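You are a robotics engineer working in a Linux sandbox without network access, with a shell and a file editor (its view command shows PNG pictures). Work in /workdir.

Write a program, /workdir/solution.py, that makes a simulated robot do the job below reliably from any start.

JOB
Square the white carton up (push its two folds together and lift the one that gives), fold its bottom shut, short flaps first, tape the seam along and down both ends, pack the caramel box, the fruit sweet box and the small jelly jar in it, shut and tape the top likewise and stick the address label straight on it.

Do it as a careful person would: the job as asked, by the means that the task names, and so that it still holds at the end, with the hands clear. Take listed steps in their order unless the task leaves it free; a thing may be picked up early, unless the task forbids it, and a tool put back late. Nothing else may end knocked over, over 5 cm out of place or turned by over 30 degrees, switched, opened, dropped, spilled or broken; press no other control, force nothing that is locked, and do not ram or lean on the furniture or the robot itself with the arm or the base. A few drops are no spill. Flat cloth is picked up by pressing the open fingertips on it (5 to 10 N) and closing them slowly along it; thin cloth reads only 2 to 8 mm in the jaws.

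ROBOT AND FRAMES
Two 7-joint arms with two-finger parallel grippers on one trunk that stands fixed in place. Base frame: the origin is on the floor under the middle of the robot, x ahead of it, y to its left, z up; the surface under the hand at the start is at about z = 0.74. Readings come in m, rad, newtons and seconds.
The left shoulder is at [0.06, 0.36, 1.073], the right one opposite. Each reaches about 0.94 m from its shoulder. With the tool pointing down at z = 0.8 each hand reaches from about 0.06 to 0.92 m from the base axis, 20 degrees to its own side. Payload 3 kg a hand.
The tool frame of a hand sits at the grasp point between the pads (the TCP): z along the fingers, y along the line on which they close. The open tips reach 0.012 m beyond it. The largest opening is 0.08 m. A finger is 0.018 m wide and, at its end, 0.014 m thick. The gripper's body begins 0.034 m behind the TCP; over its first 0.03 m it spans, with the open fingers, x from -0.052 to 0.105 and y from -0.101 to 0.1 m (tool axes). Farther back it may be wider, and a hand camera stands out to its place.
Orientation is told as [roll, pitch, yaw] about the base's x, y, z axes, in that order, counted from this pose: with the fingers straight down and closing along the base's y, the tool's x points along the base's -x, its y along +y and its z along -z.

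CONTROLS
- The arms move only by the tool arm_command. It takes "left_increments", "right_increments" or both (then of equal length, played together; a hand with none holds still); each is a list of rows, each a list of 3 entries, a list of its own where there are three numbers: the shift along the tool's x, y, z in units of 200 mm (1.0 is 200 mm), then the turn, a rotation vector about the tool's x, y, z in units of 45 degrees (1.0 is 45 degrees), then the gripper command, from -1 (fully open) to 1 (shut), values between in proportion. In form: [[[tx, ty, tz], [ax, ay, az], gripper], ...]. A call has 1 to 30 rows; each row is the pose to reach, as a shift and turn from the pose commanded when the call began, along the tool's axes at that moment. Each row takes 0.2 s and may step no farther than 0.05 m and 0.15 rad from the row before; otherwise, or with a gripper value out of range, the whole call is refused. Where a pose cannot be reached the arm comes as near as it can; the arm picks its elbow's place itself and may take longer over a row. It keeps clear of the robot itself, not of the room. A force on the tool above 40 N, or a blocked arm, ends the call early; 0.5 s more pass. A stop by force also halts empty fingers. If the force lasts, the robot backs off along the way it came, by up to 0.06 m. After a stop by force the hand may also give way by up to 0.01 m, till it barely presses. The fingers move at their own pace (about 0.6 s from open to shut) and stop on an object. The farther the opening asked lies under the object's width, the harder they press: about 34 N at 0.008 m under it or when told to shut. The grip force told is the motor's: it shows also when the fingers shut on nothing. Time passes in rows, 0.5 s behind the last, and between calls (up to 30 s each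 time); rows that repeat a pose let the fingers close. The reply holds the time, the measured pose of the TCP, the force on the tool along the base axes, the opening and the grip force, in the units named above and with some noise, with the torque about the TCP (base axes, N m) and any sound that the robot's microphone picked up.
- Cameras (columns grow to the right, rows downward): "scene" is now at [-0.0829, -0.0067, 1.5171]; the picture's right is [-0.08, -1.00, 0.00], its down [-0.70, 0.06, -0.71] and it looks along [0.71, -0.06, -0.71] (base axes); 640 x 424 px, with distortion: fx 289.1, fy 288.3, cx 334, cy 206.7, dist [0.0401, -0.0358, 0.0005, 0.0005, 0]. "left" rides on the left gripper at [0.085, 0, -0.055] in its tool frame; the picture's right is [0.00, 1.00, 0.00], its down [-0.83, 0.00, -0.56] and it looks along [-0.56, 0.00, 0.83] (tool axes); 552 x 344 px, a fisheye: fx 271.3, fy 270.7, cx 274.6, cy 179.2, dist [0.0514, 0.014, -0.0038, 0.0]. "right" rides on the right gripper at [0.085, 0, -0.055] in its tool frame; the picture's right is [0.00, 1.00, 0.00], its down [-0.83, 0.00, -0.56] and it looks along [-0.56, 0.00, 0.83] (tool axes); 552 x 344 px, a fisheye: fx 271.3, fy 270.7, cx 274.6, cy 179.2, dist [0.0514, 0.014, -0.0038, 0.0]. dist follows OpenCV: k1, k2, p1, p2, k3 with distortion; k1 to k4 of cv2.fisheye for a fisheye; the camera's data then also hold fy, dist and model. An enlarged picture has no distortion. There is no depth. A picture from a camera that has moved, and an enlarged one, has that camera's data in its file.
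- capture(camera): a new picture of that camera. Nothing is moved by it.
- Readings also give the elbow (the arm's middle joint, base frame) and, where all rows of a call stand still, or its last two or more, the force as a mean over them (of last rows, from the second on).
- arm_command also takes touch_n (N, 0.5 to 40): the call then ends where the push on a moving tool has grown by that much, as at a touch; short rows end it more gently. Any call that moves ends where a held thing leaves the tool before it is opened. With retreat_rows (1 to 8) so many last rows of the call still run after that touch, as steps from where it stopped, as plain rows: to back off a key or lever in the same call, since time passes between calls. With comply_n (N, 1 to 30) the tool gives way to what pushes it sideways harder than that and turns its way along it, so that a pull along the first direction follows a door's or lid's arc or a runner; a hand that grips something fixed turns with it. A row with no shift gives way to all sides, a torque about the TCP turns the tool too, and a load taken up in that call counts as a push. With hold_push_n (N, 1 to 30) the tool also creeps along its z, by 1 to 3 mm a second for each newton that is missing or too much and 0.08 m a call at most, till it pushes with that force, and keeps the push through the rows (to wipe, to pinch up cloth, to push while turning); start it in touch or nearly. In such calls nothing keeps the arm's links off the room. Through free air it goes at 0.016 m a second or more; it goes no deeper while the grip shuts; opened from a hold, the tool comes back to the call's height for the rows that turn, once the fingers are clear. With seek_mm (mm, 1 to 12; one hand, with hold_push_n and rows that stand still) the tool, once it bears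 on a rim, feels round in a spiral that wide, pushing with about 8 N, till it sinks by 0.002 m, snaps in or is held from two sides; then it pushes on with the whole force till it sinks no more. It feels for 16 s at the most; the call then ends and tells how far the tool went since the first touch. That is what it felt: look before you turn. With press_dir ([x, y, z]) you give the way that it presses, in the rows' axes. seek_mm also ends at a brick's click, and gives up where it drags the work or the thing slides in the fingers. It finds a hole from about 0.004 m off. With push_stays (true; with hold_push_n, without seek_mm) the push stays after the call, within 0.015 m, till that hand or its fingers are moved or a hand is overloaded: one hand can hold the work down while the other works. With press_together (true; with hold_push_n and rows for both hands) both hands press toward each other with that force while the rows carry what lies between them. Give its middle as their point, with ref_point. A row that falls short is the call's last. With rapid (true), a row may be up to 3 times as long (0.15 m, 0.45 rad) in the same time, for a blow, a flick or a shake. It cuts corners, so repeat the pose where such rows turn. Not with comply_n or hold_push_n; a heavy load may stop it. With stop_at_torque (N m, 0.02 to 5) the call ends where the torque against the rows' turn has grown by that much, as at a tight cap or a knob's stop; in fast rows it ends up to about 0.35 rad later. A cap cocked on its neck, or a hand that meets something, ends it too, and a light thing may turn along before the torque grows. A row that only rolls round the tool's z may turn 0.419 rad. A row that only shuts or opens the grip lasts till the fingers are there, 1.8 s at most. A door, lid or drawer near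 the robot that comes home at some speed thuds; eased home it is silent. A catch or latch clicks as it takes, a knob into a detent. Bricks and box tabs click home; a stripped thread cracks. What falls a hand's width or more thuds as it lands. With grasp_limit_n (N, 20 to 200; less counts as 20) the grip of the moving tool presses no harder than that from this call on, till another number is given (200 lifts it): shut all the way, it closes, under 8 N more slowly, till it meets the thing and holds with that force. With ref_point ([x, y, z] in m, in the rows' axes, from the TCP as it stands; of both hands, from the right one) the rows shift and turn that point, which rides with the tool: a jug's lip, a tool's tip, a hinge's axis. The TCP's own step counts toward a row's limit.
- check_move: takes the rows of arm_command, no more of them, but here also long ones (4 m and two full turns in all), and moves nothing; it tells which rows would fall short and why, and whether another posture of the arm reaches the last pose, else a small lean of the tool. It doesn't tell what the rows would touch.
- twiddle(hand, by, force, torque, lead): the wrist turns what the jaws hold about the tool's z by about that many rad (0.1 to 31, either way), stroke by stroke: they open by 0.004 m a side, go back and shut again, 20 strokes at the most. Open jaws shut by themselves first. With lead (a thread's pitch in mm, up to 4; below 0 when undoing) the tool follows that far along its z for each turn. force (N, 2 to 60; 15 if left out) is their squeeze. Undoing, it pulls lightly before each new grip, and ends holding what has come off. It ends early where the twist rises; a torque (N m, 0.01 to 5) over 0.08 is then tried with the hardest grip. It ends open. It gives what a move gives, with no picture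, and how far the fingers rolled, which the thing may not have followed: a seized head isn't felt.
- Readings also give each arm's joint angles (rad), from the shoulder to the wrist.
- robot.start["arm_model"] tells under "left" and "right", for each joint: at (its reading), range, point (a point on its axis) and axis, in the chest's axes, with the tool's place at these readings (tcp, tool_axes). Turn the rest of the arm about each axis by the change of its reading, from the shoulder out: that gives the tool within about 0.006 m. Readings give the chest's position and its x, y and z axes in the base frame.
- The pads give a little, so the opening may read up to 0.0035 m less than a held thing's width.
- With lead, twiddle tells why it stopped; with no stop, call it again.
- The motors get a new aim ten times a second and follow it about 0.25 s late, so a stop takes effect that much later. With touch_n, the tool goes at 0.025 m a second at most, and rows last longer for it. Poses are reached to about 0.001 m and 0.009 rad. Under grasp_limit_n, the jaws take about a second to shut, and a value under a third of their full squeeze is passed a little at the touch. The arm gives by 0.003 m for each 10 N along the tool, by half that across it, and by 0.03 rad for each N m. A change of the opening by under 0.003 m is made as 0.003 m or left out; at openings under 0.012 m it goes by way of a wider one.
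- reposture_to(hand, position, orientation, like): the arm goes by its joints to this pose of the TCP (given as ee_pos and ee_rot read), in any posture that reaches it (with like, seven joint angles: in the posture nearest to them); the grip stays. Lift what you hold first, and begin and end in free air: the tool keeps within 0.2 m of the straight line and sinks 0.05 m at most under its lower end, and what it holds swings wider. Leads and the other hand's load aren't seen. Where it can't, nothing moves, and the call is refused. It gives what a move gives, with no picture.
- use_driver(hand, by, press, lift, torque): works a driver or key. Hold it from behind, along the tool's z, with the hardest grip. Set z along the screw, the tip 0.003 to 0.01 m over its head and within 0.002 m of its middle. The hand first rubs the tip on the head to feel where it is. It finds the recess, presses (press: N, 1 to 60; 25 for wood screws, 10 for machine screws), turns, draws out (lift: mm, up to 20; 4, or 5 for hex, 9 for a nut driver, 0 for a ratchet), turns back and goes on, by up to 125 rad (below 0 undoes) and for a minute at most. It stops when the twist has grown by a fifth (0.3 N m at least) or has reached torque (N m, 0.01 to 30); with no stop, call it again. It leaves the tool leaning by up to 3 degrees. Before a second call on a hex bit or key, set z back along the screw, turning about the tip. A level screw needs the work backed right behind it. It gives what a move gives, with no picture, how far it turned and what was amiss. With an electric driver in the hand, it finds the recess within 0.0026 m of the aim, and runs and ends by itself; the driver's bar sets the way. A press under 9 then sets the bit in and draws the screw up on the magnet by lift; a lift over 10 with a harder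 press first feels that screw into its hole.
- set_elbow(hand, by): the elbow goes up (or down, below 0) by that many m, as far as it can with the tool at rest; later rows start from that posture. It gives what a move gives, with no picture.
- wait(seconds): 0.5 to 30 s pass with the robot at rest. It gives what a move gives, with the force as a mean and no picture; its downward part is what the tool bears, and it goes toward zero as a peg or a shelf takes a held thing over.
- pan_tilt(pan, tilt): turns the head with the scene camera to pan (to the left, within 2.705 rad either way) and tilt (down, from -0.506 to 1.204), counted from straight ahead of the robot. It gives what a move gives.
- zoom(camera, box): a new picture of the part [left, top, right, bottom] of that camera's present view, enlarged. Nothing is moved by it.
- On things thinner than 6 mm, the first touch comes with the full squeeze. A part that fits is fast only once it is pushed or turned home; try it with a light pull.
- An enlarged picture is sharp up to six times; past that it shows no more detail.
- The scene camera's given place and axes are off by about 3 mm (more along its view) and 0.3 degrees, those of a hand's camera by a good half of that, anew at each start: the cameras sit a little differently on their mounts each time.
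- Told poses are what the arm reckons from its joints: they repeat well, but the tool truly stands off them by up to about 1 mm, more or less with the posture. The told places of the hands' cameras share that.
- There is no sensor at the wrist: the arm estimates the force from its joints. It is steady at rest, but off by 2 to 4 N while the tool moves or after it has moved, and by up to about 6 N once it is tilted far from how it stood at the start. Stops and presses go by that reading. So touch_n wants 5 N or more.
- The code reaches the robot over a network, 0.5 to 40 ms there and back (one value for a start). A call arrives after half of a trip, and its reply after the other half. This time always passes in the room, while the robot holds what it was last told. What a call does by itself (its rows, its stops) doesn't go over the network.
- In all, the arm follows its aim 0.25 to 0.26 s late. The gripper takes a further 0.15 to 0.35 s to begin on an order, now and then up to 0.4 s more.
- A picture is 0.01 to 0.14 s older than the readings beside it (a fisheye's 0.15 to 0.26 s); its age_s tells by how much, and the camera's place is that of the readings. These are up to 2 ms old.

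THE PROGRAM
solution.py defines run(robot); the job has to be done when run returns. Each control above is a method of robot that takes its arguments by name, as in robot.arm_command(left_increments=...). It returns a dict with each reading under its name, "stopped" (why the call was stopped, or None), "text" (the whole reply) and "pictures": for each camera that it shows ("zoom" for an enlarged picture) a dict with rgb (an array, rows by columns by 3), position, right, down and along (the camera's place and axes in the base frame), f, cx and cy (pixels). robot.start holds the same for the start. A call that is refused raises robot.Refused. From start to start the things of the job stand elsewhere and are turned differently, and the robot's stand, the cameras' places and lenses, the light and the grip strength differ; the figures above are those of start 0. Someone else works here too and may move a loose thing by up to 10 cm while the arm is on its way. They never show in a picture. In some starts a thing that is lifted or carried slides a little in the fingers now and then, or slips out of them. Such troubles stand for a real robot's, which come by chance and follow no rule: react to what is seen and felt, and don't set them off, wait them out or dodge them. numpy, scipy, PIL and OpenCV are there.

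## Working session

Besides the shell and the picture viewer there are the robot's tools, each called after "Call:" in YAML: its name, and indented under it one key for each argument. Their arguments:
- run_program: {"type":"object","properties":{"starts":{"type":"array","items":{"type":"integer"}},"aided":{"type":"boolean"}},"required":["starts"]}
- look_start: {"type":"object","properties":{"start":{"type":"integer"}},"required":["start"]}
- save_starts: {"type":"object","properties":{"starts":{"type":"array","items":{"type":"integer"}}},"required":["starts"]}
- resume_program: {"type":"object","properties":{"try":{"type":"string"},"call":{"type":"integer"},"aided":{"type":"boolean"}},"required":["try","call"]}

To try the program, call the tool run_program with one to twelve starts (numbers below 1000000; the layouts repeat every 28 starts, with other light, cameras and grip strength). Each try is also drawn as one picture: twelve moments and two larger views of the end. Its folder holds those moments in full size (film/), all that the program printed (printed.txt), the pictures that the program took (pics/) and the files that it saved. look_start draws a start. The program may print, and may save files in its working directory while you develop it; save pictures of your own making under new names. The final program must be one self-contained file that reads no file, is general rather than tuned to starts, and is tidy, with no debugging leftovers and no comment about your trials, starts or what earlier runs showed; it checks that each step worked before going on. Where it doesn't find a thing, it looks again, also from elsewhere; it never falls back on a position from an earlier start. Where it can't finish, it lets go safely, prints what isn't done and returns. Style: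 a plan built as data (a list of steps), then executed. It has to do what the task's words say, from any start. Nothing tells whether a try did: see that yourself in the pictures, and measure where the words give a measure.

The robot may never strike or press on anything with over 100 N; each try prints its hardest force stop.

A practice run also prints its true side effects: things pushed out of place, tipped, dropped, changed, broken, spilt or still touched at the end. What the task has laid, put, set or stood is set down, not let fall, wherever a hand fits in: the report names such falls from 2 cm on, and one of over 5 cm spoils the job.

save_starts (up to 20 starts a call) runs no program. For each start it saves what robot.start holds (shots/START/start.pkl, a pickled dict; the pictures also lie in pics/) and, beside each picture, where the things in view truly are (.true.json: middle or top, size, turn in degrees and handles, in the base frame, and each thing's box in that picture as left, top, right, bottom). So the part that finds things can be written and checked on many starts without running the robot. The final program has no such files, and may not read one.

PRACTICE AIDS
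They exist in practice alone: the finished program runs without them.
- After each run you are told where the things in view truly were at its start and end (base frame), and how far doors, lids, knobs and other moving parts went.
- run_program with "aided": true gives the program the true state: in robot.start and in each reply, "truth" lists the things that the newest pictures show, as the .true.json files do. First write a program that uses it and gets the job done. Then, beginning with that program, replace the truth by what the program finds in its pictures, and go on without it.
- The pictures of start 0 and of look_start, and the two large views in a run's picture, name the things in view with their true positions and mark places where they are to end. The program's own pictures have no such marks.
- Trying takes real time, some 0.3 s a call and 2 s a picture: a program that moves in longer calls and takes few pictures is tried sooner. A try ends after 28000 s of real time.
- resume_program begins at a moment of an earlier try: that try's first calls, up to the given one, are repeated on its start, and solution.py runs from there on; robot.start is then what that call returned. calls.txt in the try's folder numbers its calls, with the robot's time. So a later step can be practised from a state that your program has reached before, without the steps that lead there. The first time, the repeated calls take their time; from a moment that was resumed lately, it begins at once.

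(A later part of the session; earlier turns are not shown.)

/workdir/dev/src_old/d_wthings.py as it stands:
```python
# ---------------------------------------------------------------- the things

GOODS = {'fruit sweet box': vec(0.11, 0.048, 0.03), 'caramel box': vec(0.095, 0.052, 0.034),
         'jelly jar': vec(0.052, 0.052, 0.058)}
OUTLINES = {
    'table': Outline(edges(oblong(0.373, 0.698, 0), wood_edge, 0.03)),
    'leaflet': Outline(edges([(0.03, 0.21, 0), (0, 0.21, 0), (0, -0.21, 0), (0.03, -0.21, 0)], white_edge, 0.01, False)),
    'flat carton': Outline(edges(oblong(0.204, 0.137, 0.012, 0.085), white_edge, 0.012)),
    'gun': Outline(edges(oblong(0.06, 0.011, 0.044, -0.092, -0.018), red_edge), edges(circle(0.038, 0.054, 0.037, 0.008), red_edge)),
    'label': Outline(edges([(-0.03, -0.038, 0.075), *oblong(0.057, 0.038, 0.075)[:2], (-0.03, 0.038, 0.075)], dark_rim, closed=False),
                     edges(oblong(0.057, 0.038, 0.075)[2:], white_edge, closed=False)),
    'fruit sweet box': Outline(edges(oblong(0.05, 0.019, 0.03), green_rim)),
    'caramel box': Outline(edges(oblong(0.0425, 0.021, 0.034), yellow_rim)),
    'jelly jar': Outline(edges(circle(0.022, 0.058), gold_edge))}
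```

```bash
cd /workdir && cat src/d_view.py src/d_wthings.py src/e_paths.py
```

```text
# ---------------------------------------------------------------- pictures

class View:
    """A picture with its camera and the balls that cover the robot's own parts."""

    def __init__(self, picture, middles, radii):
        self.data = picture
        self.eye = np.array(picture['position'])
        self.R = np.array([picture['right'], picture['down'], picture['along']])
        self.rgb = np.asarray(picture['rgb'], np.float32)
        outside = norm(middles - self.eye) > radii + 0.01
        self.middles, self.radii = middles[outside] - self.eye, radii[outside]

    def pixels(self, points):
        local = (points - self.eye) @ self.R.T
        x, y = np.moveaxis(local[..., :2] / np.maximum(local[..., 2:], 1e-3), -1, 0)
        r2 = x * x + y * y + 1e-12
        k = self.data.get('dist')
        if self.data.get('model') == 'fisheye':
            t = np.arctan(np.sqrt(r2))
            x, y = np.array([x, y]) * t * np.polyval([*k[::-1], 1], t * t) / np.sqrt(r2)
        elif k is not None:
            scale = np.polyval([k[4], k[1], k[0], 1], np.minimum(r2, 2.2))
            x, y = (x * scale + 2 * k[2] * x * y + k[3] * (r2 + 2 * x * x),
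                    y * scale + 2 * k[3] * x * y + k[2] * (r2 + 2 * y * y))
        return self.data['cx'] + self.data['f'] * x, self.data['cy'] + self.data.get('fy', self.data['f']) * y

    def hidden(self, points):
        rays = (points - self.eye).astype(np.float32)
        far = norm(rays)
        hit = np.zeros(far.shape, bool)
        for middle, radius in zip(self.middles.astype(np.float32), self.radii):
            depth = rays @ middle / far
            hit |= (depth > np.sqrt(middle @ middle - radius ** 2)) & (depth < far)
        return hit

    def colours(self, points):
        """The colour in which each point shows; not a number outside the picture or behind the robot."""
        x, y = self.pixels(points)
        rgb = np.stack([ndimage.map_coordinates(self.rgb[..., i], [y, x], order=1, cval=np.nan) for i in range(3)], -1)
        rgb[self.hidden(points)] = np.nan
        return rgb


def plane(box, size):
    """A grid of points over the top of a box."""
    a, b = (np.arange(-h, h + size / 2, size) for h in box.half[:2])
    return box.at(0, 0, box.half[2]) + a[:, None, None] * box.R[:, 0] + b[:, None] * box.R[:, 1]


def ramp(value, low, high):
    return np.clip((value - low) / (high - low), 0, 1)


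def tint(rgb, a, b):
    """How much stronger one channel is than another."""
    return np.log((rgb[..., a] + 6) / (rgb[..., b] + 6))


# How well the colours inside and outside of an edge suit each kind of edge, from 0 to 1.

def any_edge(inside, outside):
    return ramp(norm(np.log((inside + 10) / (outside + 10))), 0.08, 0.45)


def white_edge(inside, outside):
    return ramp(np.log((inside[..., 2] + 10) / (outside[..., 2] + 10)), 0.05, 0.35) * ramp(tint(inside, 0, 2), 0.5, 0.3)


def yellow_rim(inside, outside):
    yellow = ramp(tint(outside, 1, 2) - tint(outside, 0, 1), 0.05, 0.3) * ramp(tint(outside, 0, 1) - tint(inside, 0, 1), 0, 0.06)
    return white_edge(inside, outside) * yellow


def green_rim(inside, outside):
    return white_edge(inside, outside) * ramp(tint(outside, 1, 0) - tint(inside, 1, 0), -0.02, 0.08)


def dark_rim(inside, outside):
    return ramp(np.log((inside[..., 0] + 10) / (outside[..., 0] + 10)), 0.2, 0.7) * ramp(tint(outside, 0, 2), 0.25, 0.05)


def red_edge(inside, outside):
    return ramp(tint(inside, 0, 1) - tint(outside, 0, 1), 0.05, 0.3) * ramp(tint(inside, 0, 1), 0.55, 0.8)


def gold_edge(inside, outside):
    gold = ramp(tint(inside, 1, 2) - tint(inside, 0, 1), 0.0, 0.2) * ramp(tint(inside, 0, 1), 0.5, 0.38)
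    return any_edge(inside, outside) * np.maximum(gold, ramp(inside[..., 0], 205, 230))


def wood_edge(inside, outside):
    return any_edge(inside, outside) * ramp(tint(inside, 0, 2), 0.1, 0.25)


class Outline:
    """Points on the edges of a thing, each with its way along the edge, its way outward and its kind of edge."""

    def __init__(self, *parts):
        self.points, self.along, self.out, self.kinds = (np.concatenate(column) for column in zip(*parts))

    def moved(self, pose):
        return Outline((self.points @ pose.R.T + pose.p, self.along @ pose.R.T, self.out @ pose.R.T, self.kinds))

    def outward(self, eye):
        """For each point, the way across the edge and out of the thing as it is seen from the eye."""
        across = unit(np.cross(self.along, self.points - eye))
        return across * np.sign((across * self.out).sum(1, keepdims=True))


class Panels:
    """The outline of white panels, each given by a corner and two sides."""

    def __init__(self, panels):
        self.panels = np.array(panels)
        corner, a, b = self.panels.transpose(1, 0, 2)
        starts, sides = np.vstack([corner, corner + b, corner, corner + a]), np.vstack([a, a, b, b])
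        self.points = (starts[:, None] + np.linspace(0.1, 0.9, 8)[:, None] * sides[:, None]).reshape(-1, 3)
        self.along = np.repeat(sides, 8, 0)
        self.kinds = [white_edge] * len(self.points)

    def covers(self, eye, points):
        corner, a, b = self.panels.transpose(1, 0, 2)
        depth, s, t = np.linalg.inv(np.stack([corner - eye, a, b], 2)).transpose(1, 0, 2) @ (points - eye).T
        return ((s > 0) & (s < depth) & (t > 0) & (t < depth)).any(0)[:, None]

    def outward(self, eye):
        """As for an outline, but nought where a panel lies on both sides of the edge."""
        across = unit(np.cross(self.along, self.points - eye))
        return across * (1.0 * self.covers(eye, self.points - 0.003 * across) - self.covers(eye, self.points + 0.003 * across))


def edges(corners, kind, spacing=0.008, closed=True):
    """Part of an outline: level edges that run anticlockwise."""
    corners = np.array(corners, float)
    points, along = [], []
    for a, b in zip(corners, np.roll(corners, -1, 0)[:None if closed else -1]):
        count = max(1, round(norm(b - a) / spacing))
        points += [a + (b - a) * (i + 0.5) / count for i in range(count)]
        along += [unit(b - a)] * count
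    return points, along, np.cross(along, Z), [kind] * len(points)


def oblong(a, b, z, x=0.0, y=0.0):
    return [(x + a, y - b, z), (x + a, y + b, z), (x - a, y + b, z), (x - a, y - b, z)]


def circle(radius, z, x=0.0, y=0.0):
    return [(x + radius * cos(a), y + radius * sin(a), z) for a in range(0, 360, 15)]


def spot(view, outline, area, yaws, cell=0.003, skip=()):
    """The best place (x, y, yaw) for an outline within an area, and how well it suits there."""
    margin = int(norm(outline.points[:, :2]).max() / cell) + 2
    level = TABLE + outline.points[:, 2].mean()
    grid = plane(Box((*area.c[:2], level), area.R, (*(area.half[:2] + margin * cell), 0)), cell)
    rgb = view.colours(grid)
    for box, level in product(skip, (0, 0.95)):
        height = box.c[2] + level * box.half[2]
        rgb[box.distance(view.eye + (grid - view.eye) * (height - view.eye[2]) / (grid[..., 2:] - view.eye[2])) < 0] = np.nan
    shifted = [cv2.warpAffine(rgb, np.float32([[1, 0, 1.2 * sin(a)], [0, 1, 1.2 * cos(a)]]), rgb.shape[1::-1])
               for a in range(0, 360, 30)]
    suits = {kind: [cv2.blur(cv2.dilate(np.nan_to_num(kind(shifted[k], shifted[k - 6])), np.ones((2, 2))), (2, 2), anchor=(0, 0))
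                    for k in range(12)] for kind in set(outline.kinds)}
    rows, columns = np.array(grid.shape[:2]) - 2 * margin
    best = (-1, None)
    for yaw in yaws:
        R = area.R.T @ turn(Z, yaw)
        total = np.zeros((rows, columns), np.float32)
        for point, out, kind in zip(outline.points @ R.T, outline.out @ R.T, outline.kinds):
            i, j = np.round(point[:2] / cell).astype(int) + margin
            total += suits[kind][round(heading(out) / 30)][i:i + rows, j:j + columns]
        i, j = np.unravel_index(total.argmax(), total.shape)
        if total[i, j] > best[0]:
            best = total[i, j], vec(*grid[i + margin, j + margin, :2], yaw)
    return best[1], best[0] / len(outline.points)


def hunt(view, model, guess):
    """The place (x, y, yaw) near the guess at which a model of panels suits best."""
    shifts = vec(*product(steps(-0.15, 0.15, 0.012), steps(-0.15, 0.15, 0.012), [0]))
    best = (-1, None)
    for yaw in guess[2] + steps(-48, 48, 6):
        panels = model(*guess[:2], yaw, *guess[3:])
        across = 0.008 * panels.outward(view.eye)
        rim = norm(across) > 0
        inside, outside = (view.colours(shifts[:, None] + (panels.points + side * across)[rim]) for side in (-1, 1))
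        scores = np.nan_to_num(white_edge(inside, outside), nan=0.3).mean(1)
        if scores.max() > best[0]:
            best = scores.max(), vec(*(guess[:2] + shifts[scores.argmax(), :2]), yaw)
    return best[1]


def fit(views, model, guess, doubt, reach=0.008):
    """The numbers that lay the model's outline on the edges in the views, and the share of it that is found."""
    values = guess = np.array(guess, float)
    for span in (reach, reach / 2, 0.003):
        outline, marks, seen = model(*values), [], 0
        for view in views:
            across = outline.outward(view.eye)
            pixel = np.median(norm(outline.points - view.eye)) / view.data['f']
            offsets = np.arange(-span - pixel, span + 1.01 * pixel, pixel / 4)
            rgb = view.colours(outline.points[:, None] + offsets[:, None] * across[:, None])
            inside, outside, offsets = rgb[:, :-8], rgb[:, 8:], offsets[4:-4]
            strength = norm(inside - outside)
            shown = np.isfinite(strength).all(1) & (norm(across) > 0)
            suits = np.array([kind(i, o) for kind, i, o in zip(outline.kinds, inside, outside)])
            strength = np.nan_to_num(strength * (ndimage.maximum_filter1d(np.nan_to_num(suits), 7) > 0.15))
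            pick = (strength * np.exp(-0.5 * (offsets / span) ** 2)).argmax(1)
            good = shown & (strength.max(1) > 8)
            marks.append((good, (outline.points + offsets[pick, None] * across)[good], across[good]))
            seen += shown.sum()

        def misses(values):
            points = model(*values).points
            return np.hstack([((points[good] - mark) * across).sum(1) / 0.0008 for good, mark, across in marks])

        values = least_squares(lambda v: np.hstack([misses(v), (v - guess) / doubt]), values, loss='cauchy', x_scale=doubt).x
    return values, (np.abs(misses(values)) < 2.5).sum() / max(seen, 0.4 * len(outline.points))


# ---------------------------------------------------------------- the things
# The carton's axes are u (along its long walls, to the right), w (level, away from the robot) and up.

LONG, WIDE, HIGH, FLAP, CARD = 0.12, 0.085, 0.053, 0.086, 0.0035    # half lengths of the walls; flap; thickness
FOLDS = (-0.122, 0.292)     # where the flat carton ends along u
CARAMEL, FRUIT, JAR = 'caramel box', 'fruit sweet box', 'jelly jar'
GOODS = {CARAMEL: vec(0.095, 0.052, 0.034), FRUIT: vec(0.11, 0.048, 0.03), JAR: vec(0.052, 0.052, 0.058)}


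def block(x, y, z):
    """The box that spans these three ranges."""
    return Box(np.mean([x, y, z], 1), np.eye(3), np.ptp([x, y, z], axis=1) / 2)


def goods_blocks(name):
    length, width, height = GOODS[name]
    return [block((-length / 2, length / 2), (-width / 2, width / 2), (0, height))]


# Each thing that lies on the table: its outline, the turns and the grid to search with, and the blocks that it fills.
Thing = namedtuple('Thing', 'outline yaws cell blocks')
THINGS = {
    'table': Thing(
        Outline(edges(oblong(0.373, 0.698, 0), wood_edge, 0.03)), range(-25, 26), 0.008,
        [block((-0.378, 0.4), (-0.7, 0.7), (-0.7, 0)), block((0.19, 0.4), (-0.7, 0.7), (0, 0.34)),
         block((0.4, 1), (-2, 2), (-0.7, 2)), block((-2, 1), (-2, -0.98), (-0.7, 2))]),
    'leaflet': Thing(
        Outline(edges([(0.03, 0.21, 0), (0, 0.21, 0), (0, -0.21, 0), (0.03, -0.21, 0)], white_edge, 0.01, False)),
        range(-44, 45, 2), 0.005, [block((0.033 * i, 0.2), (-0.21, 0.21), (0, 0.067 * (i + 1))) for i in range(4)]),
    'flat carton': Thing(
        Outline(edges([(0.2875, -0.139, 0.0135), (0.2875, 0.139, 0.0135), (0.05, 0.139, 0.012), (-0.119, 0.139, 0.0035),
                       (-0.119, -0.139, 0.0035), (0.05, -0.139, 0.012)], white_edge, 0.012)),
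        range(-140, -39, 2), 0.006, [block(FOLDS, (-0.139, 0.139), (0, 0.014))]),
    'tape gun': Thing(
        Outline(edges(oblong(0.06, 0.011, 0.044, -0.092, -0.018), red_edge), edges(circle(0.038, 0.054, 0.037, 0.008), red_edge)),
        range(-75, 76, 3), 0.003,
        [block((-0.154, -0.017), (-0.031, -0.005), (0, 0.048)), block((-0.017, 0.091), (-0.05, 0.063), (0, 0.058)),
         block((0.091, 0.154), (-0.063, -0.01), (0, 0.058))]),
    'label': Thing(
        Outline(edges([(-0.03, -0.038, 0.075), *oblong(0.057, 0.038, 0.075)[:2], (-0.03, 0.038, 0.075)], dark_rim, closed=False),
                edges(oblong(0.057, 0.038, 0.075)[2:], white_edge, closed=False)),
        range(-76, 77, 4), 0.003,
        [block((-0.034, 0.086), (-0.061, 0.061), (0, 0.076)), block((-0.057, 0), (-0.038, 0.038), (0.07, 0.076))]),
    FRUIT: Thing(Outline(edges(oblong(0.05, 0.019, 0.03), green_rim)), range(0, 180, 5), 0.003, goods_blocks(FRUIT)),
    CARAMEL: Thing(Outline(edges(oblong(0.0425, 0.021, 0.034), yellow_rim)), range(0, 180, 5), 0.003, goods_blocks(CARAMEL)),
    JAR: Thing(Outline(edges(circle(0.022, 0.058), gold_edge)), [0], 0.003, goods_blocks(JAR))}


def placed(blocks, pose):
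    return [Box(pose.at(*box.c), pose.R @ box.R, box.half) for box in blocks]


def prism(corner, a, b, c):
    """The six sides of a slanted block."""
    return [(corner + shift * k, p, q) for shift, p, q in ((a, b, c), (b, a, c), (c, a, b)) for k in (0, 1)]


def lying_tube(x, y, yaw, angle):
    """The opened carton on its front wall, with the short walls at this angle to it."""
    pose = laid(x, y, yaw)
    u, w, _ = pose.R.T
    half = LONG + CARD / sin(angle)
    return Panels(prism(pose.at(-half, -HIGH - FLAP + 0.001, 0), 2 * half * u, 2 * (HIGH + FLAP - 0.001) * w,
                        2 * WIDE * (u * cos(angle) + Z * sin(angle)) + 2 * CARD * Z))


class Carton:
    """The carton as it stands: its place, its height when shut, and how far its upper flaps are folded."""

    def __init__(self, place, height, short=0.0, long=0.0):
        self.place, self.height, self.short, self.long = vec(*place), height, short, long
        self.pose = laid(*place) + Z * height
        self.at = self.pose.at
        self.u, self.w, _ = self.pose.R.T

    def panels(self, x, y, yaw, skew=0.0, *bends):
        """Its outline at another place, out of square by so much, and with each flap bent a little further."""
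        top = laid(x, y, yaw) + Z * self.height
        u, w = top.R[:, 0], turn(Z, skew) @ top.R[:, 1]
        a, b = u * (LONG + CARD), w * (WIDE + CARD)
        panels = prism(top.p - a - b - Z * CARD / 2, 2 * a, 2 * b, Z * (CARD - self.height))
        hinges = [(s * u, LONG, w * WIDE, 1.5, self.short) for s in (-1, 1)] + [(s * w, WIDE, u * LONG, 0.5, self.long) for s in (-1, 1)]
        for (out, reach, half, layers, angle), bend in zip(hinges, bends or [0] * 4):
            along = Z * cos(angle + bend) - out * sin(angle + bend)
            outside = out * cos(angle + bend) + Z * sin(angle + bend)
            panels.append((top.p + out * reach + (out / 2 + outside / 2 - Z * layers) * CARD - half, 2 * half, along * FLAP))
        return Panels(panels)

    def blocks(self):
        """Its walls and flaps, and its middle once the short flaps are down."""
        panels = self.panels(*self.place).panels
        return [Box(corner + (a + b) / 2, axes(np.cross(a, b), a), (norm(a) / 2, norm(b) / 2, 0))
                for corner, a, b in (panels if self.short else np.delete(panels, 4, 0))]


# ---------------------------------------------------------------- paths of the hands

TIP, TIP_HALF, TIP_THICK = 0.012, 0.0088, 0.014
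GUN_GRIP = Pose((-0.041, -0.018, 0.029), axes(vec(sin(25), 0, -cos(25)), X), 0.045)
GUN_ROLLER, GUN_HUB = vec(0.141, -0.05, 0.029), vec(0.037, 0.008, 0.054)
GUN_BALLS = [*((0.037 + 0.026 * cos(a), 0.008 + 0.026 * sin(a), 0.029, 0.034) for a in range(0, 360, 72)),
             (0.125, -0.04, 0.029, 0.03), (-0.138, -0.018, 0.029, 0.02), (-0.1, -0.018, 0.029, 0.02)]
TAIL = 0.055    # how far the tape runs down each end
LABEL_ASIDE = 0.042    # how far from the seam the label's middle lies


def leaning(toward, deg, camera):
    """Tool axes with the fingers down and the wrist leaning toward a level direction."""
    return axes(-Z * cos(deg) - toward * sin(deg), camera)


def tip_at(point, R, way, opening=0.0):
    """The hand whose fingertips, pressing this way, just touch the point."""
    return Pose(point - R @ vec(np.sign(R[:, 0] @ way) * TIP_HALF, 0, TIP), R, opening)


def backstop(flat, lean):
    """The left hand at the left fold of the flat carton."""
    u = flat.R[:, 0]
    return tip_at(flat.at(FOLDS[0] - 0.026, 0, 0), leaning(-u, lean, -u), -Z)


def lifted_fold(flat, angle):
    """The right hand at the right fold, with the short wall raised so far."""
    u = flat.R[:, 0]
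    return tip_at(flat.at(LONG + 2 * WIDE * cos(angle), 0, CARD + 2 * WIDE * sin(angle)), leaning(u, 25, -u), -u)


def opening_paths(flat):
    before = lifted_fold(flat, 2.4) + flat.R[:, 0] * 0.012
    return {'left': [[backstop(flat, 8) + Z * 0.1, backstop(flat, 8) + Z * 0.003, backstop(flat, 21) + Z * 0.003]],
            'right': [[before + Z * 0.1, before + Z * 0.003, *(lifted_fold(flat, a) for a in steps(8, 104, 8))]]}


def on_tube(flat, angle, toward):
    """The open hand on the upper wall of the lying carton."""
    out = turn(Z, toward) @ flat.R[:, 0]
    return tip_at(flat.at(0.095 + 2 * WIDE * cos(angle), 0, 2 * CARD + 2 * WIDE * sin(angle)), leaning(out, 10, out), -Z, 0.06)


def stand_up_path(flat, angle, goal, hand, slant):
    """Pinches the upper flap of the lying carton and stands the carton at the goal with that flap up."""
    u, w, _ = flat.R.T
    middle = flat.at(WIDE * cos(angle), 0, CARD + WIDE * sin(angle))
    pinch = Pose(flat.at(2 * WIDE * cos(angle), 0.02 - HIGH - FLAP, 1.5 * CARD + 2 * WIDE * sin(angle)),
                 turn(Z, SIDE[hand] * slant) @ axes(w, SIDE[hand] * u), 0.04)
    shift, swing = vec(*goal[:2], TABLE + HIGH + FLAP) - middle, wrap(goal[2] - heading(u))
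    carry = [pinch.jaws(0).turned(turn(Z, swing * k) @ turn(u, -90 * k), middle) + shift * k + Z * (0.085 - 0.05 * k ** 4)
             for k in steps(0, 1, 0.04)]
    return [pinch - w * 0.06, pinch, *carry, carry[-1] - Z * 0.03]


def on_flap(hinge, out, angle, reach, R, corners):
    """The open hand with these corners of its fingertips on the outside of a flap that is folded so far."""
    along, normal = Z * cos(angle) - out * sin(angle), out * cos(angle) + Z * sin(angle)
    corners = np.array(corners) @ R.T
    return Pose(hinge + along * (reach - corners.mean(0) @ along) + normal * (CARD / 2 - (corners @ normal).min()), R, 0.08)


def short_flap_path(carton, hand, camera):
    out = SIDE[hand] * carton.u
    R = leaning(out, 10, camera * carton.w)
    inward = -np.sign(R[:, 1] @ out)
    hinge = carton.at(SIDE[hand] * (LONG + CARD / 2), -camera * 0.026, -1.5 * CARD)
    arc = [on_flap(hinge, out, a, np.interp(a, [90, 130, 160], [0.05, 0.042, 0.034]), R,
                   [(0, inward * y, TIP) for y in (0.04, 0.04 + TIP_THICK)]) for a in steps(0, 180, 5)]
    return [arc[0] + out * 0.025] + arc


def short_flap_paths(carton):
    return {hand: [short_flap_path(carton, hand, camera) for camera in (1, -1)] for hand in HANDS}


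def long_flap_path(carton, hand, lean, camera):
    out = -SIDE[hand] * carton.w
    R = leaning(out, lean, camera * out)
    arc = [on_flap(carton.at(0, 0, -CARD / 2) + out * (WIDE + CARD / 2), out, a, 0.047, R, [(x, 0, TIP) for x in (-TIP_HALF, TIP_HALF)])
           for a in steps(0, 92, 5)]
    return [arc[0] + out * 0.025] + arc


def long_flap_paths(carton):
    return {hand: [long_flap_path(carton, hand, *style) for style in ((0, 1), (15, 1), (30, 1), (45, -1))] for hand in HANDS}


def straddle_path(carton):
    """The open left hand comes down on both long flaps."""
    hold = tip_at(carton.at(-0.08, 0, 0), leaning(-carton.u, 20, -carton.u), -Z, 0.08)
    return [hold + Z * 0.08, hold]


def steady_paths(carton):
    """The left hand comes down on the far edge of the top, beside the gun's way."""
    holds = [tip_at(carton.at(along, 0.068, 0), leaning(out, lean, camera * out), -Z, 0.03)
             for along, toward, lean, camera in ((-0.08, 0, 15, 1), (-0.08, 0, 35, 1), (-0.08, 0, 60, -1), (-0.08, 30, 60, -1),
                                                 (0.04, 0, 15, 1), (0.04, 30, 65, -1))
             for out in [turn(Z, toward) @ carton.w]]
    return [[hold + Z * 0.025, hold] for hold in holds]


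def tape_legs(carton, grip):
    """The gun hand's way from the right wall over the seam to the left wall, in legs, each with the way in which it presses."""
    def gun(along, height, tilt):
        R = axes(-carton.w, carton.u * cos(tilt) - Z * sin(tilt))
        return Pose(carton.at(along, 0, height) - R @ GUN_ROLLER, R) @ grip.jaws(0)

    def bend(end, angles, tilt):
        return [gun(end * (LONG + 0.0005) + 0.0125 * cos(a), 0.0125 * sin(a) - 0.003, tilt) for a in angles]

    wall, top, u = LONG + 0.013, 0.0095, carton.u
    return [([gun(wall + 0.03, -TAIL, 115), gun(wall + 0.003, -TAIL, 115)], None),
            ([gun(wall, -TAIL, 115), gun(wall, -0.006, 115)], -u),
            (bend(1, range(0, 91, 10), 115), None),
            ([gun(LONG, top, 115), gun(0.04, top, 115)], -Z),
            ([*(gun(0.04 - 0.13 * k, top, 115 - 80 * k) for k in steps(0, 1, 0.034)), gun(0.004 - LONG, top, 35)], -Z),
            (bend(-1, range(90, 181, 10), 35), None),
            ([gun(-wall, -0.003, 35), gun(-wall, -TAIL, 35)], u),
            ([gun(-wall, -TAIL, tilt) for tilt in steps(35, 60, 2)], u),
            ([gun(-wall - 0.035, -TAIL, 60)], None)]


def flip_keys(carton, out):
    """The middle of the grip on the short wall that faces this way, and gap, rise, slant and roll through a flip."""
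    wall = carton.pose.p - Z * (CARD / 2 + HIGH + 0.014) + out * (LONG + CARD)
    up, down = TABLE + 0.18 - wall[2], TABLE + CARD / 2 + HIGH + 0.014 - wall[2]
    return wall, ([(0.025, 0, 18, 0)] + [(0, up * k, 18 * (1 - k), 0) for k in steps(0, 1, 0.125)]
                  + [(0, up, 0, roll) for roll in steps(5, 180, 5)]
                  + [(0, up + (down - up) * k, 25 * k, 180) for k in steps(0.1, 1, 0.1)] + [(0.03, down, 25, 180)])


def driver_path(carton, sense):
    """The open left hand, which turns the carton over."""
    wall, keys = flip_keys(carton, -carton.u)
    level = Pose(wall - carton.u * TIP, axes(carton.u, -Z), 0.08)
    return [level.turned(turn(carton.u, sense * roll), wall).turned(turn(carton.w, slant), wall + Z * TIP_HALF)
            - carton.u * gap + Z * rise for gap, rise, slant, roll in keys]


def pivot_path(carton, swing):
    """The shut right hand, on one corner of whose fingers the carton turns."""
    u = carton.u
    wall, keys = flip_keys(carton, u)
    R = turn(u, swing) @ turn(Z, -8) @ leaning(u, 43, u)
    pivot = tip_at(wall + Z * 0.009, R, -u) + R[:, 1] * np.sign(R[:, 1] @ u) * TIP_THICK
    return [pivot + u * gap + Z * rise for gap, rise, _, _ in keys]


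def flip_paths(carton):
    return {'left': [driver_path(carton, sense) for sense in (1, -1)], 'right': [pivot_path(carton, swing) for swing in (0, 20, 35)]}


def goods_grip(name, pitch=0, roll=0, offset=0.0, play=0.02):
    _, width, height = GOODS[name]
    return Pose((offset, 0, height - (0.005 if name == JAR else 0.002)), turn(X, roll) @ turn(Y, pitch) @ DOWN, width + play)


# Where each of the goods goes on the carton's floor, how far it is tilted on the way so that the hand fits in, and its grip.
Berth = namedtuple('Berth', 'place tilt detour grip')
BERTHS = {CARAMEL: Berth((0.029, 0.035, 90), -11, 0, goods_grip(CARAMEL, offset=-0.008)),
          FRUIT: Berth((-0.036, -0.026, -90), 20, -0.006, goods_grip(FRUIT)),
          JAR: Berth((0.02, -0.046, -90), -9, 0.006, goods_grip(JAR, pitch=-22))}


def packing_path(carton, name, grip):
    place, tilt, detour, _ = BERTHS[name]
    rest = laid(*carton.place) @ Pose((*place[:2], 2 * CARD), turn(Z, place[2]))
    goal = (rest @ grip.jaws(0)).turned(turn(carton.w, tilt), rest.p + carton.u * np.sign(tilt) * GOODS[name][1] / 2)
    entry, aside = goal + carton.u * detour, -0.012 * rest.R[:, 0]
    return [entry + aside + Z * 0.24, entry + aside + Z * 0.17, entry + Z * 0.15, entry + Z * 0.008, goal + Z * 0.007, goal]


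def pinch_path(label, side):
    """The open fingers go round the free end of the label and lift it; shut, they draw it off the feeder."""
    pinch = label @ Pose((-0.048, 0, 0.077), axes(vec(cos(35), 0, -sin(35)), side * Y), 0.03)
    return [pinch + label.R @ vec(x, 0, z) for x, z in ((-0.06, 0.11), (-0.04, 0.01), (0, 0), (0.004, 0.016), (-0.06, 0.11))]


def label_path(goal, side):
    """Lays the label, far end first, so that its middle comes to lie at the goal."""
    def down(angle):
        return vec(cos(angle), 0, -sin(angle))

    lay = [goal @ Pose(0.055 * X - 0.038 * (down(far) + down(middle)) - 0.029 * down(near), axes(down(near), side * Y))
           for far, middle, near in ((53, 48, 35), (25, 48, 45), (0, 40, 52), (0, 20, 58), (0, 4, 62))]
    return [lay[0] + Z * 0.05, *lay, lay[-1] - lay[-1].R[:, 2] * 0.05 - goal.R[:, 0] * 0.025]
```

```bash
cd /workdir && cat src/f_job.py src/h_plan.py
```

```text
# ---------------------------------------------------------------- finding and handling things

BOTTOM_UP, UPRIGHT = 2 * HIGH + FLAP + CARD / 2, 2 * HIGH + CARD    # heights of the carton

# What can be carried: its width in the jaws, the grip that it bears, the turn after which it looks the same, balls that cover it.
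Load = namedtuple('Load', 'width force period balls')
LOADS = {name: Load(width - 0.002, 20, 30 if name == JAR else 180,
                    [(x, 0, height / 2 + 0.008, width / 2 + 0.006) for x in np.linspace(-1, 1, 3) * (length - width) / 2])
         for name, (length, width, height) in GOODS.items()}
LOADS['tape gun'] = Load(0.022, 200, 360, GUN_BALLS)


def carried(balls, grip):
    return [(*grip.inverse().at(*ball[:3]), ball[3]) for ball in balls]


class Job:
    """What is known of the things on the table, and the ways of finding and handling them."""

    def __init__(self, robot):
        self.rig = Rig(robot)
        self.places = {}
        self.carton = None
        self.held = {}
        self.gun_shift = np.zeros(3)
        self.failures = Counter()

    def note(self, name, place):
        self.places[name] = vec(*place)
        self.rig.room[name] = placed(THINGS[name].blocks, laid(*place))

    def note_carton(self, place, height, short=0.0, long=0.0):
        self.carton = Carton(place, height, short, long)
        self.rig.room['carton'] = self.carton.blocks()

    def find(self, name, views, area, sure=0.45):
        """Looks for a thing within an area of these views; tells whether it is there."""
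        thing = THINGS[name]
        others = [box for n in THINGS if n not in (name, 'table') for box in self.rig.room.get(n, [])]
        place, score, view = max(((*spot(view, thing.outline, area, thing.yaws, thing.cell, others), view) for view in views),
                                 key=lambda found: found[1])
        place, share = fit([view], lambda *at: thing.outline.moved(laid(*at)), place, vec(0.01, 0.01, 5))
        self.log('find', name, place, score, share)
        if score < sure or share < 0.4:
            return False
        self.note(name, place)
        return True

    def log(self, *words):
        pass

    def search(self, *names):
        """Looks for things all over the table: with the head first, then with the hands."""
        rig = self.rig
        rig.park(*HANDS)
        whole = rig.view('scene')
        if 'table' not in self.places and not self.find('table', [whole], Box((0.88, 0, 0), np.eye(3), (0.2, 0.4, 0)), 0.3):
            raise Failed('the table is not to be seen')
        table = laid(*self.places['table'])
        for name in names:
            rig.room.pop(name, None)

        def vantages():
            yield [whole] + [rig.view('scene', [table.at(*p) for p in oblong(0.33, 0.45, 0, -0.07, y)]) for y in (0.25, -0.25)]
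            for y in (0.45, 0.15, -0.15, -0.45):
                hand = HANDS[y < 0]
                self.aim(hand, table.at(-0.15, y, 0), 0.4)
                yield [rig.view(hand)]

        for views in vantages():
            names = [name for name in names if not self.find(name, views, Box(
                table.at(0.1 if name == 'leaflet' else -0.1, 0, 0), table.R, (0.16 if name == 'leaflet' else 0.28, 0.68, 0)))]
            if not names:
                return
        raise Failed('the %s is not to be seen' % names[0])

    def aim(self, hand, target, far):
        """Points a hand's camera down at the target."""
        outs = [turn(Z, -SIDE[hand] * a) @ X for a in (140, 110, 170, 80)]
        self.rig.approach(hand, [[Pose(target + out * (0.56 * far - 0.085) + Z * (0.83 * far - 0.055), axes(-Z, out), 0.08)]
                                 for out in outs], dislike=0.15)

    def reach_for(self, hand, name, paths, dislike=0.0):
        """Takes the hand to a thing and looks at it from there, till it lies as expected; gives the path that was chosen."""
        for _ in range(4):
            expected = self.places[name]
            index = self.rig.approach(hand, paths(laid(*expected)), [name], dislike)
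            if not self.find(name, [self.rig.view(hand)], Box((*expected[:2], 0), np.eye(3), (0.13, 0.13, 0))):
                self.search(name)
                continue
            swing = wrap(self.places[name][2] - expected[2], 180) * (name != JAR)
            self.note(name, (*self.places[name][:2], expected[2] + swing))
            if norm(self.places[name][:2] - expected[:2]) < 0.025 and abs(swing) < 8:
                return index, paths(laid(*self.places[name]))[index]
        raise Failed('the %s does not stay where it is' % name)

    def sight(self, hands=HANDS):
        """Measures where the standing carton is."""
        rig = self.rig
        for _ in range(3):
            carton, views = self.carton, []
            for hand in hands:
                self.aim(hand, carton.at(0, 0, -0.03), 0.4)
            views = [rig.view(hand) for hand in hands]
            values, share = fit(views, carton.panels, [*carton.place, 0, 0, 0, 0, 0], vec(0.02, 0.02, 8, 4, 4, 4, 4, 4), 0.024)
            self.log('sight', values, share)
            if share > 0.6:
                self.note_carton(values[:3], carton.height, carton.short, carton.long)
                return views
            rig.park(*HANDS)
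            self.note_carton(hunt(rig.view('scene'), carton.panels, carton.place), carton.height, carton.short, carton.long)
        raise Failed('the carton does not stand as it should')

    def confirm(self, views):
        """Makes sure from these views that the carton still stands where it was measured, and gives its place in them."""
        values, share = fit(views, self.carton.panels, [*self.carton.place, 0, 0, 0, 0, 0], vec(0.005, 0.005, 2, 4, 4, 4, 4, 4), 0.012)
        self.log('confirm', values, share)
        if share < 0.3 or norm(values[:2] - self.carton.place[:2]) > 0.012:
            raise Failed('the carton has moved')
        return values[:3]

    def close_in(self, paths):
        """Takes both hands to the carton; gives the path that each of them is to follow."""
        self.sight()
        chosen = self.rig.approach_both(paths(self.carton), ['carton'])
        self.confirm([self.rig.view(hand) for hand in HANDS])
        return chosen

    def lower(self, hand, goal, beyond=0.0, force=8):
        """Lowers the hand to the goal or till it touches; tells how far above the goal it ended."""
        rig = self.rig
        if rig.pose(hand).p[2] < goal.p[2] + 0.012 or not rig.move(hand, goal + Z * 0.01, step=0.005, touch_n=12):
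            rig.move(hand, goal - Z * beyond, step=0.002, touch_n=force)
        return rig.pose(hand).p[2] - goal.p[2]

    def rise(self, hand, by):
        self.rig.move(hand, self.rig.pose(hand) + Z * by)

    def slide(self, hand, name, goal, point, force):
        """Presses the fingertips on this point of a thing and slides it over the table to the goal; tells how far."""
        def paths(pose):
            touches = [tip_at(vec(*point), leaning(out, lean, -out), -Z, 0.06)
                       for lean in (0, 25) for a in range(0, 360, 45) for out in [turn(Z, a) @ X]]
            return [[pose @ t + Z * 0.16, pose @ t + Z * 0.003, laid(*goal) @ t + Z * 0.003, laid(*goal) @ t + Z * 0.16] for t in touches]

        rig, seen = self.rig, []
        for _ in range(5):
            _, (over, start, end, away) = self.reach_for(hand, name, paths, 0.02)
            seen.append(self.places[name])
            if norm(end.p - start.p) < 0.012 and abs(wrap(self.places[name][2] - goal[2])) < 6:
                return seen[-1] - seen[0]
            rig.move(hand, start + Z * 0.015)
            self.lower(hand, start, 0.012, 6)
            rig.press(hand, [rig.pose(hand)] * 4, -Z, force)
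            rig.press(hand, between([rig.pose(hand), end + Z * (rig.pose(hand).p - end.p)[2]], 0.006, 0.03), -Z, force)
            self.note(name, goal)
            rig.move(hand, away)
        raise Failed('the %s does not slide along' % name)

    def take(self, hand, name, grips, dislike=0.0):
        """Picks a thing up with one of these grips."""
        rig, (width, force, period, balls) = self.rig, LOADS[name]
        choices = [(grip, grip.turned(turn(Z, spin), 0)) for grip in grips for spin in range(0, 360, period)]
        for _ in range(4):
            index, (over, grip) = self.reach_for(hand, name, lambda pose: [[above(pose @ g), pose @ g] for _, g in choices], dislike)
            rig.move(hand, over, between([over, grip], 0.011)[4])
            if self.lower(hand, grip) < 0.004:
                rig.jaws(hand, 0, grasp_limit_n=force)
                if abs(rig.width(hand) - width) < 0.007:
                    rig.move(hand, grip.jaws(0) + Z * 0.01, over.jaws(0), step=0.01)
                    if abs(rig.width(hand) - width) < 0.007:
                        del rig.room[name]
                        self.held[hand] = name, choices[index][0]
                        rig.load[hand] = carried(balls, choices[index][0])
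                        return
            rig.jaws(hand, grip.opening)
            rig.move(hand, over)
        raise Failed('the %s cannot be gripped' % name)

    def check_hold(self, hand):
        name, _ = self.held[hand]
        self.rig.view(hand)
        if abs(self.rig.width(hand) - LOADS[name].width) > 0.01:
            self.let_go(hand, 0.08)
            self.search(name)
            raise Failed('the %s has slipped out of the hand' % name)

    def back_off(self):
        """Lifts the hands clear of whatever they are near."""
        rig = self.rig
        for hand in sorted(HANDS, key=lambda hand: -rig.pose(hand).p[2]):
            for _ in range(6):
                if rig.clearance(hand, rig.joints(hand)[None], ['arm'])[0] < 0.02:
                    rig.move(hand, rig.pose(hand) + Z * 0.05, step=0.005, touch_n=15)

    def let_go(self, hand, opening):
        self.rig.jaws(hand, opening)
        self.rig.load[hand] = []
        del self.held[hand]

    def put(self, hand, places):
        """Sets what the hand holds down at one of these places on the table."""
        name, grip = self.held[hand]
        paths = [[above(goal), goal + Z * 0.012] for place in places for goal in [laid(*place) @ grip.jaws(0)]]
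        index = self.rig.approach(hand, paths, dislike=0.02)
        over, near = paths[index]
        self.check_hold(hand)
        self.rig.move(hand, near, step=0.01)
        self.lower(hand, near - Z * 0.012, 0.001)
        self.let_go(hand, grip.opening)
        self.note(name, places[index])
        self.rig.move(hand, over.jaws(grip.opening))


def above(grip):
    """Where a hand waits before it goes to this grip."""
    return grip + unit(Z - grip.R[:, 2]) * 0.1


# ---------------------------------------------------------------- the plan
# Each step: what it is, how it is done, and how many steps to go back if it fails.

Step = namedtuple('Step', 'what action back arguments', defaults=(0, ()))
PLAN = [
    Step('look the table over', survey),
    Step('choose where to work', plan_places, 1),
    Step('set the goods aside', clear_goods),
    Step('slide the flat carton clear', slide_carton),
    Step('open the carton', open_carton, 1),
    Step('square the carton', square_carton),
    Step('stand the carton bottom up', stand_carton_up, 1),
    Step('fold the short bottom flaps', fold_short_flaps),
    Step('fold the long bottom flaps', fold_long_flaps, 1),
    Step('take the tape gun', take_gun),
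    Step('tape the bottom', tape_seam, 1),
    Step('put the tape gun down', put_gun),
    Step('check the bottom tape', check_tape, 3),
    Step('turn the carton upright', flip_carton),
    Step('pack the caramel box', pack, 0, [CARAMEL]),
    Step('pack the fruit sweet box', pack, 0, [FRUIT]),
    Step('pack the jelly jar', pack, 0, [JAR]),
    Step('fold the short top flaps', fold_short_flaps),
    Step('fold the long top flaps', fold_long_flaps, 1),
    Step('take the tape gun again', take_gun),
    Step('tape the top', tape_seam, 1),
    Step('put the tape gun down again', put_gun),
    Step('check the top tape', check_tape, 3),
    Step('take the label', take_label),
    Step('stick the label on', stick_label),
    Step('press the label down', press_label),
    Step('slide the tape gun back', return_gun),
]
TRIES = 3


def run(robot):
    job, at = Job(robot), 0
    while at < len(PLAN):
        step = PLAN[at]
        try:
            step.action(job, *step.arguments)
            at += 1
        except (Failed, robot.Refused) as why:
            print('Could not %s: %s.' % (step.what, why))
            job.failures[step.action] += 1
            job.back_off()
            if job.failures[step.action] >= TRIES:
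                print('Not done: %s.' % '; '.join(step.what for step in PLAN[at:]))
                return
            at -= step.back
```

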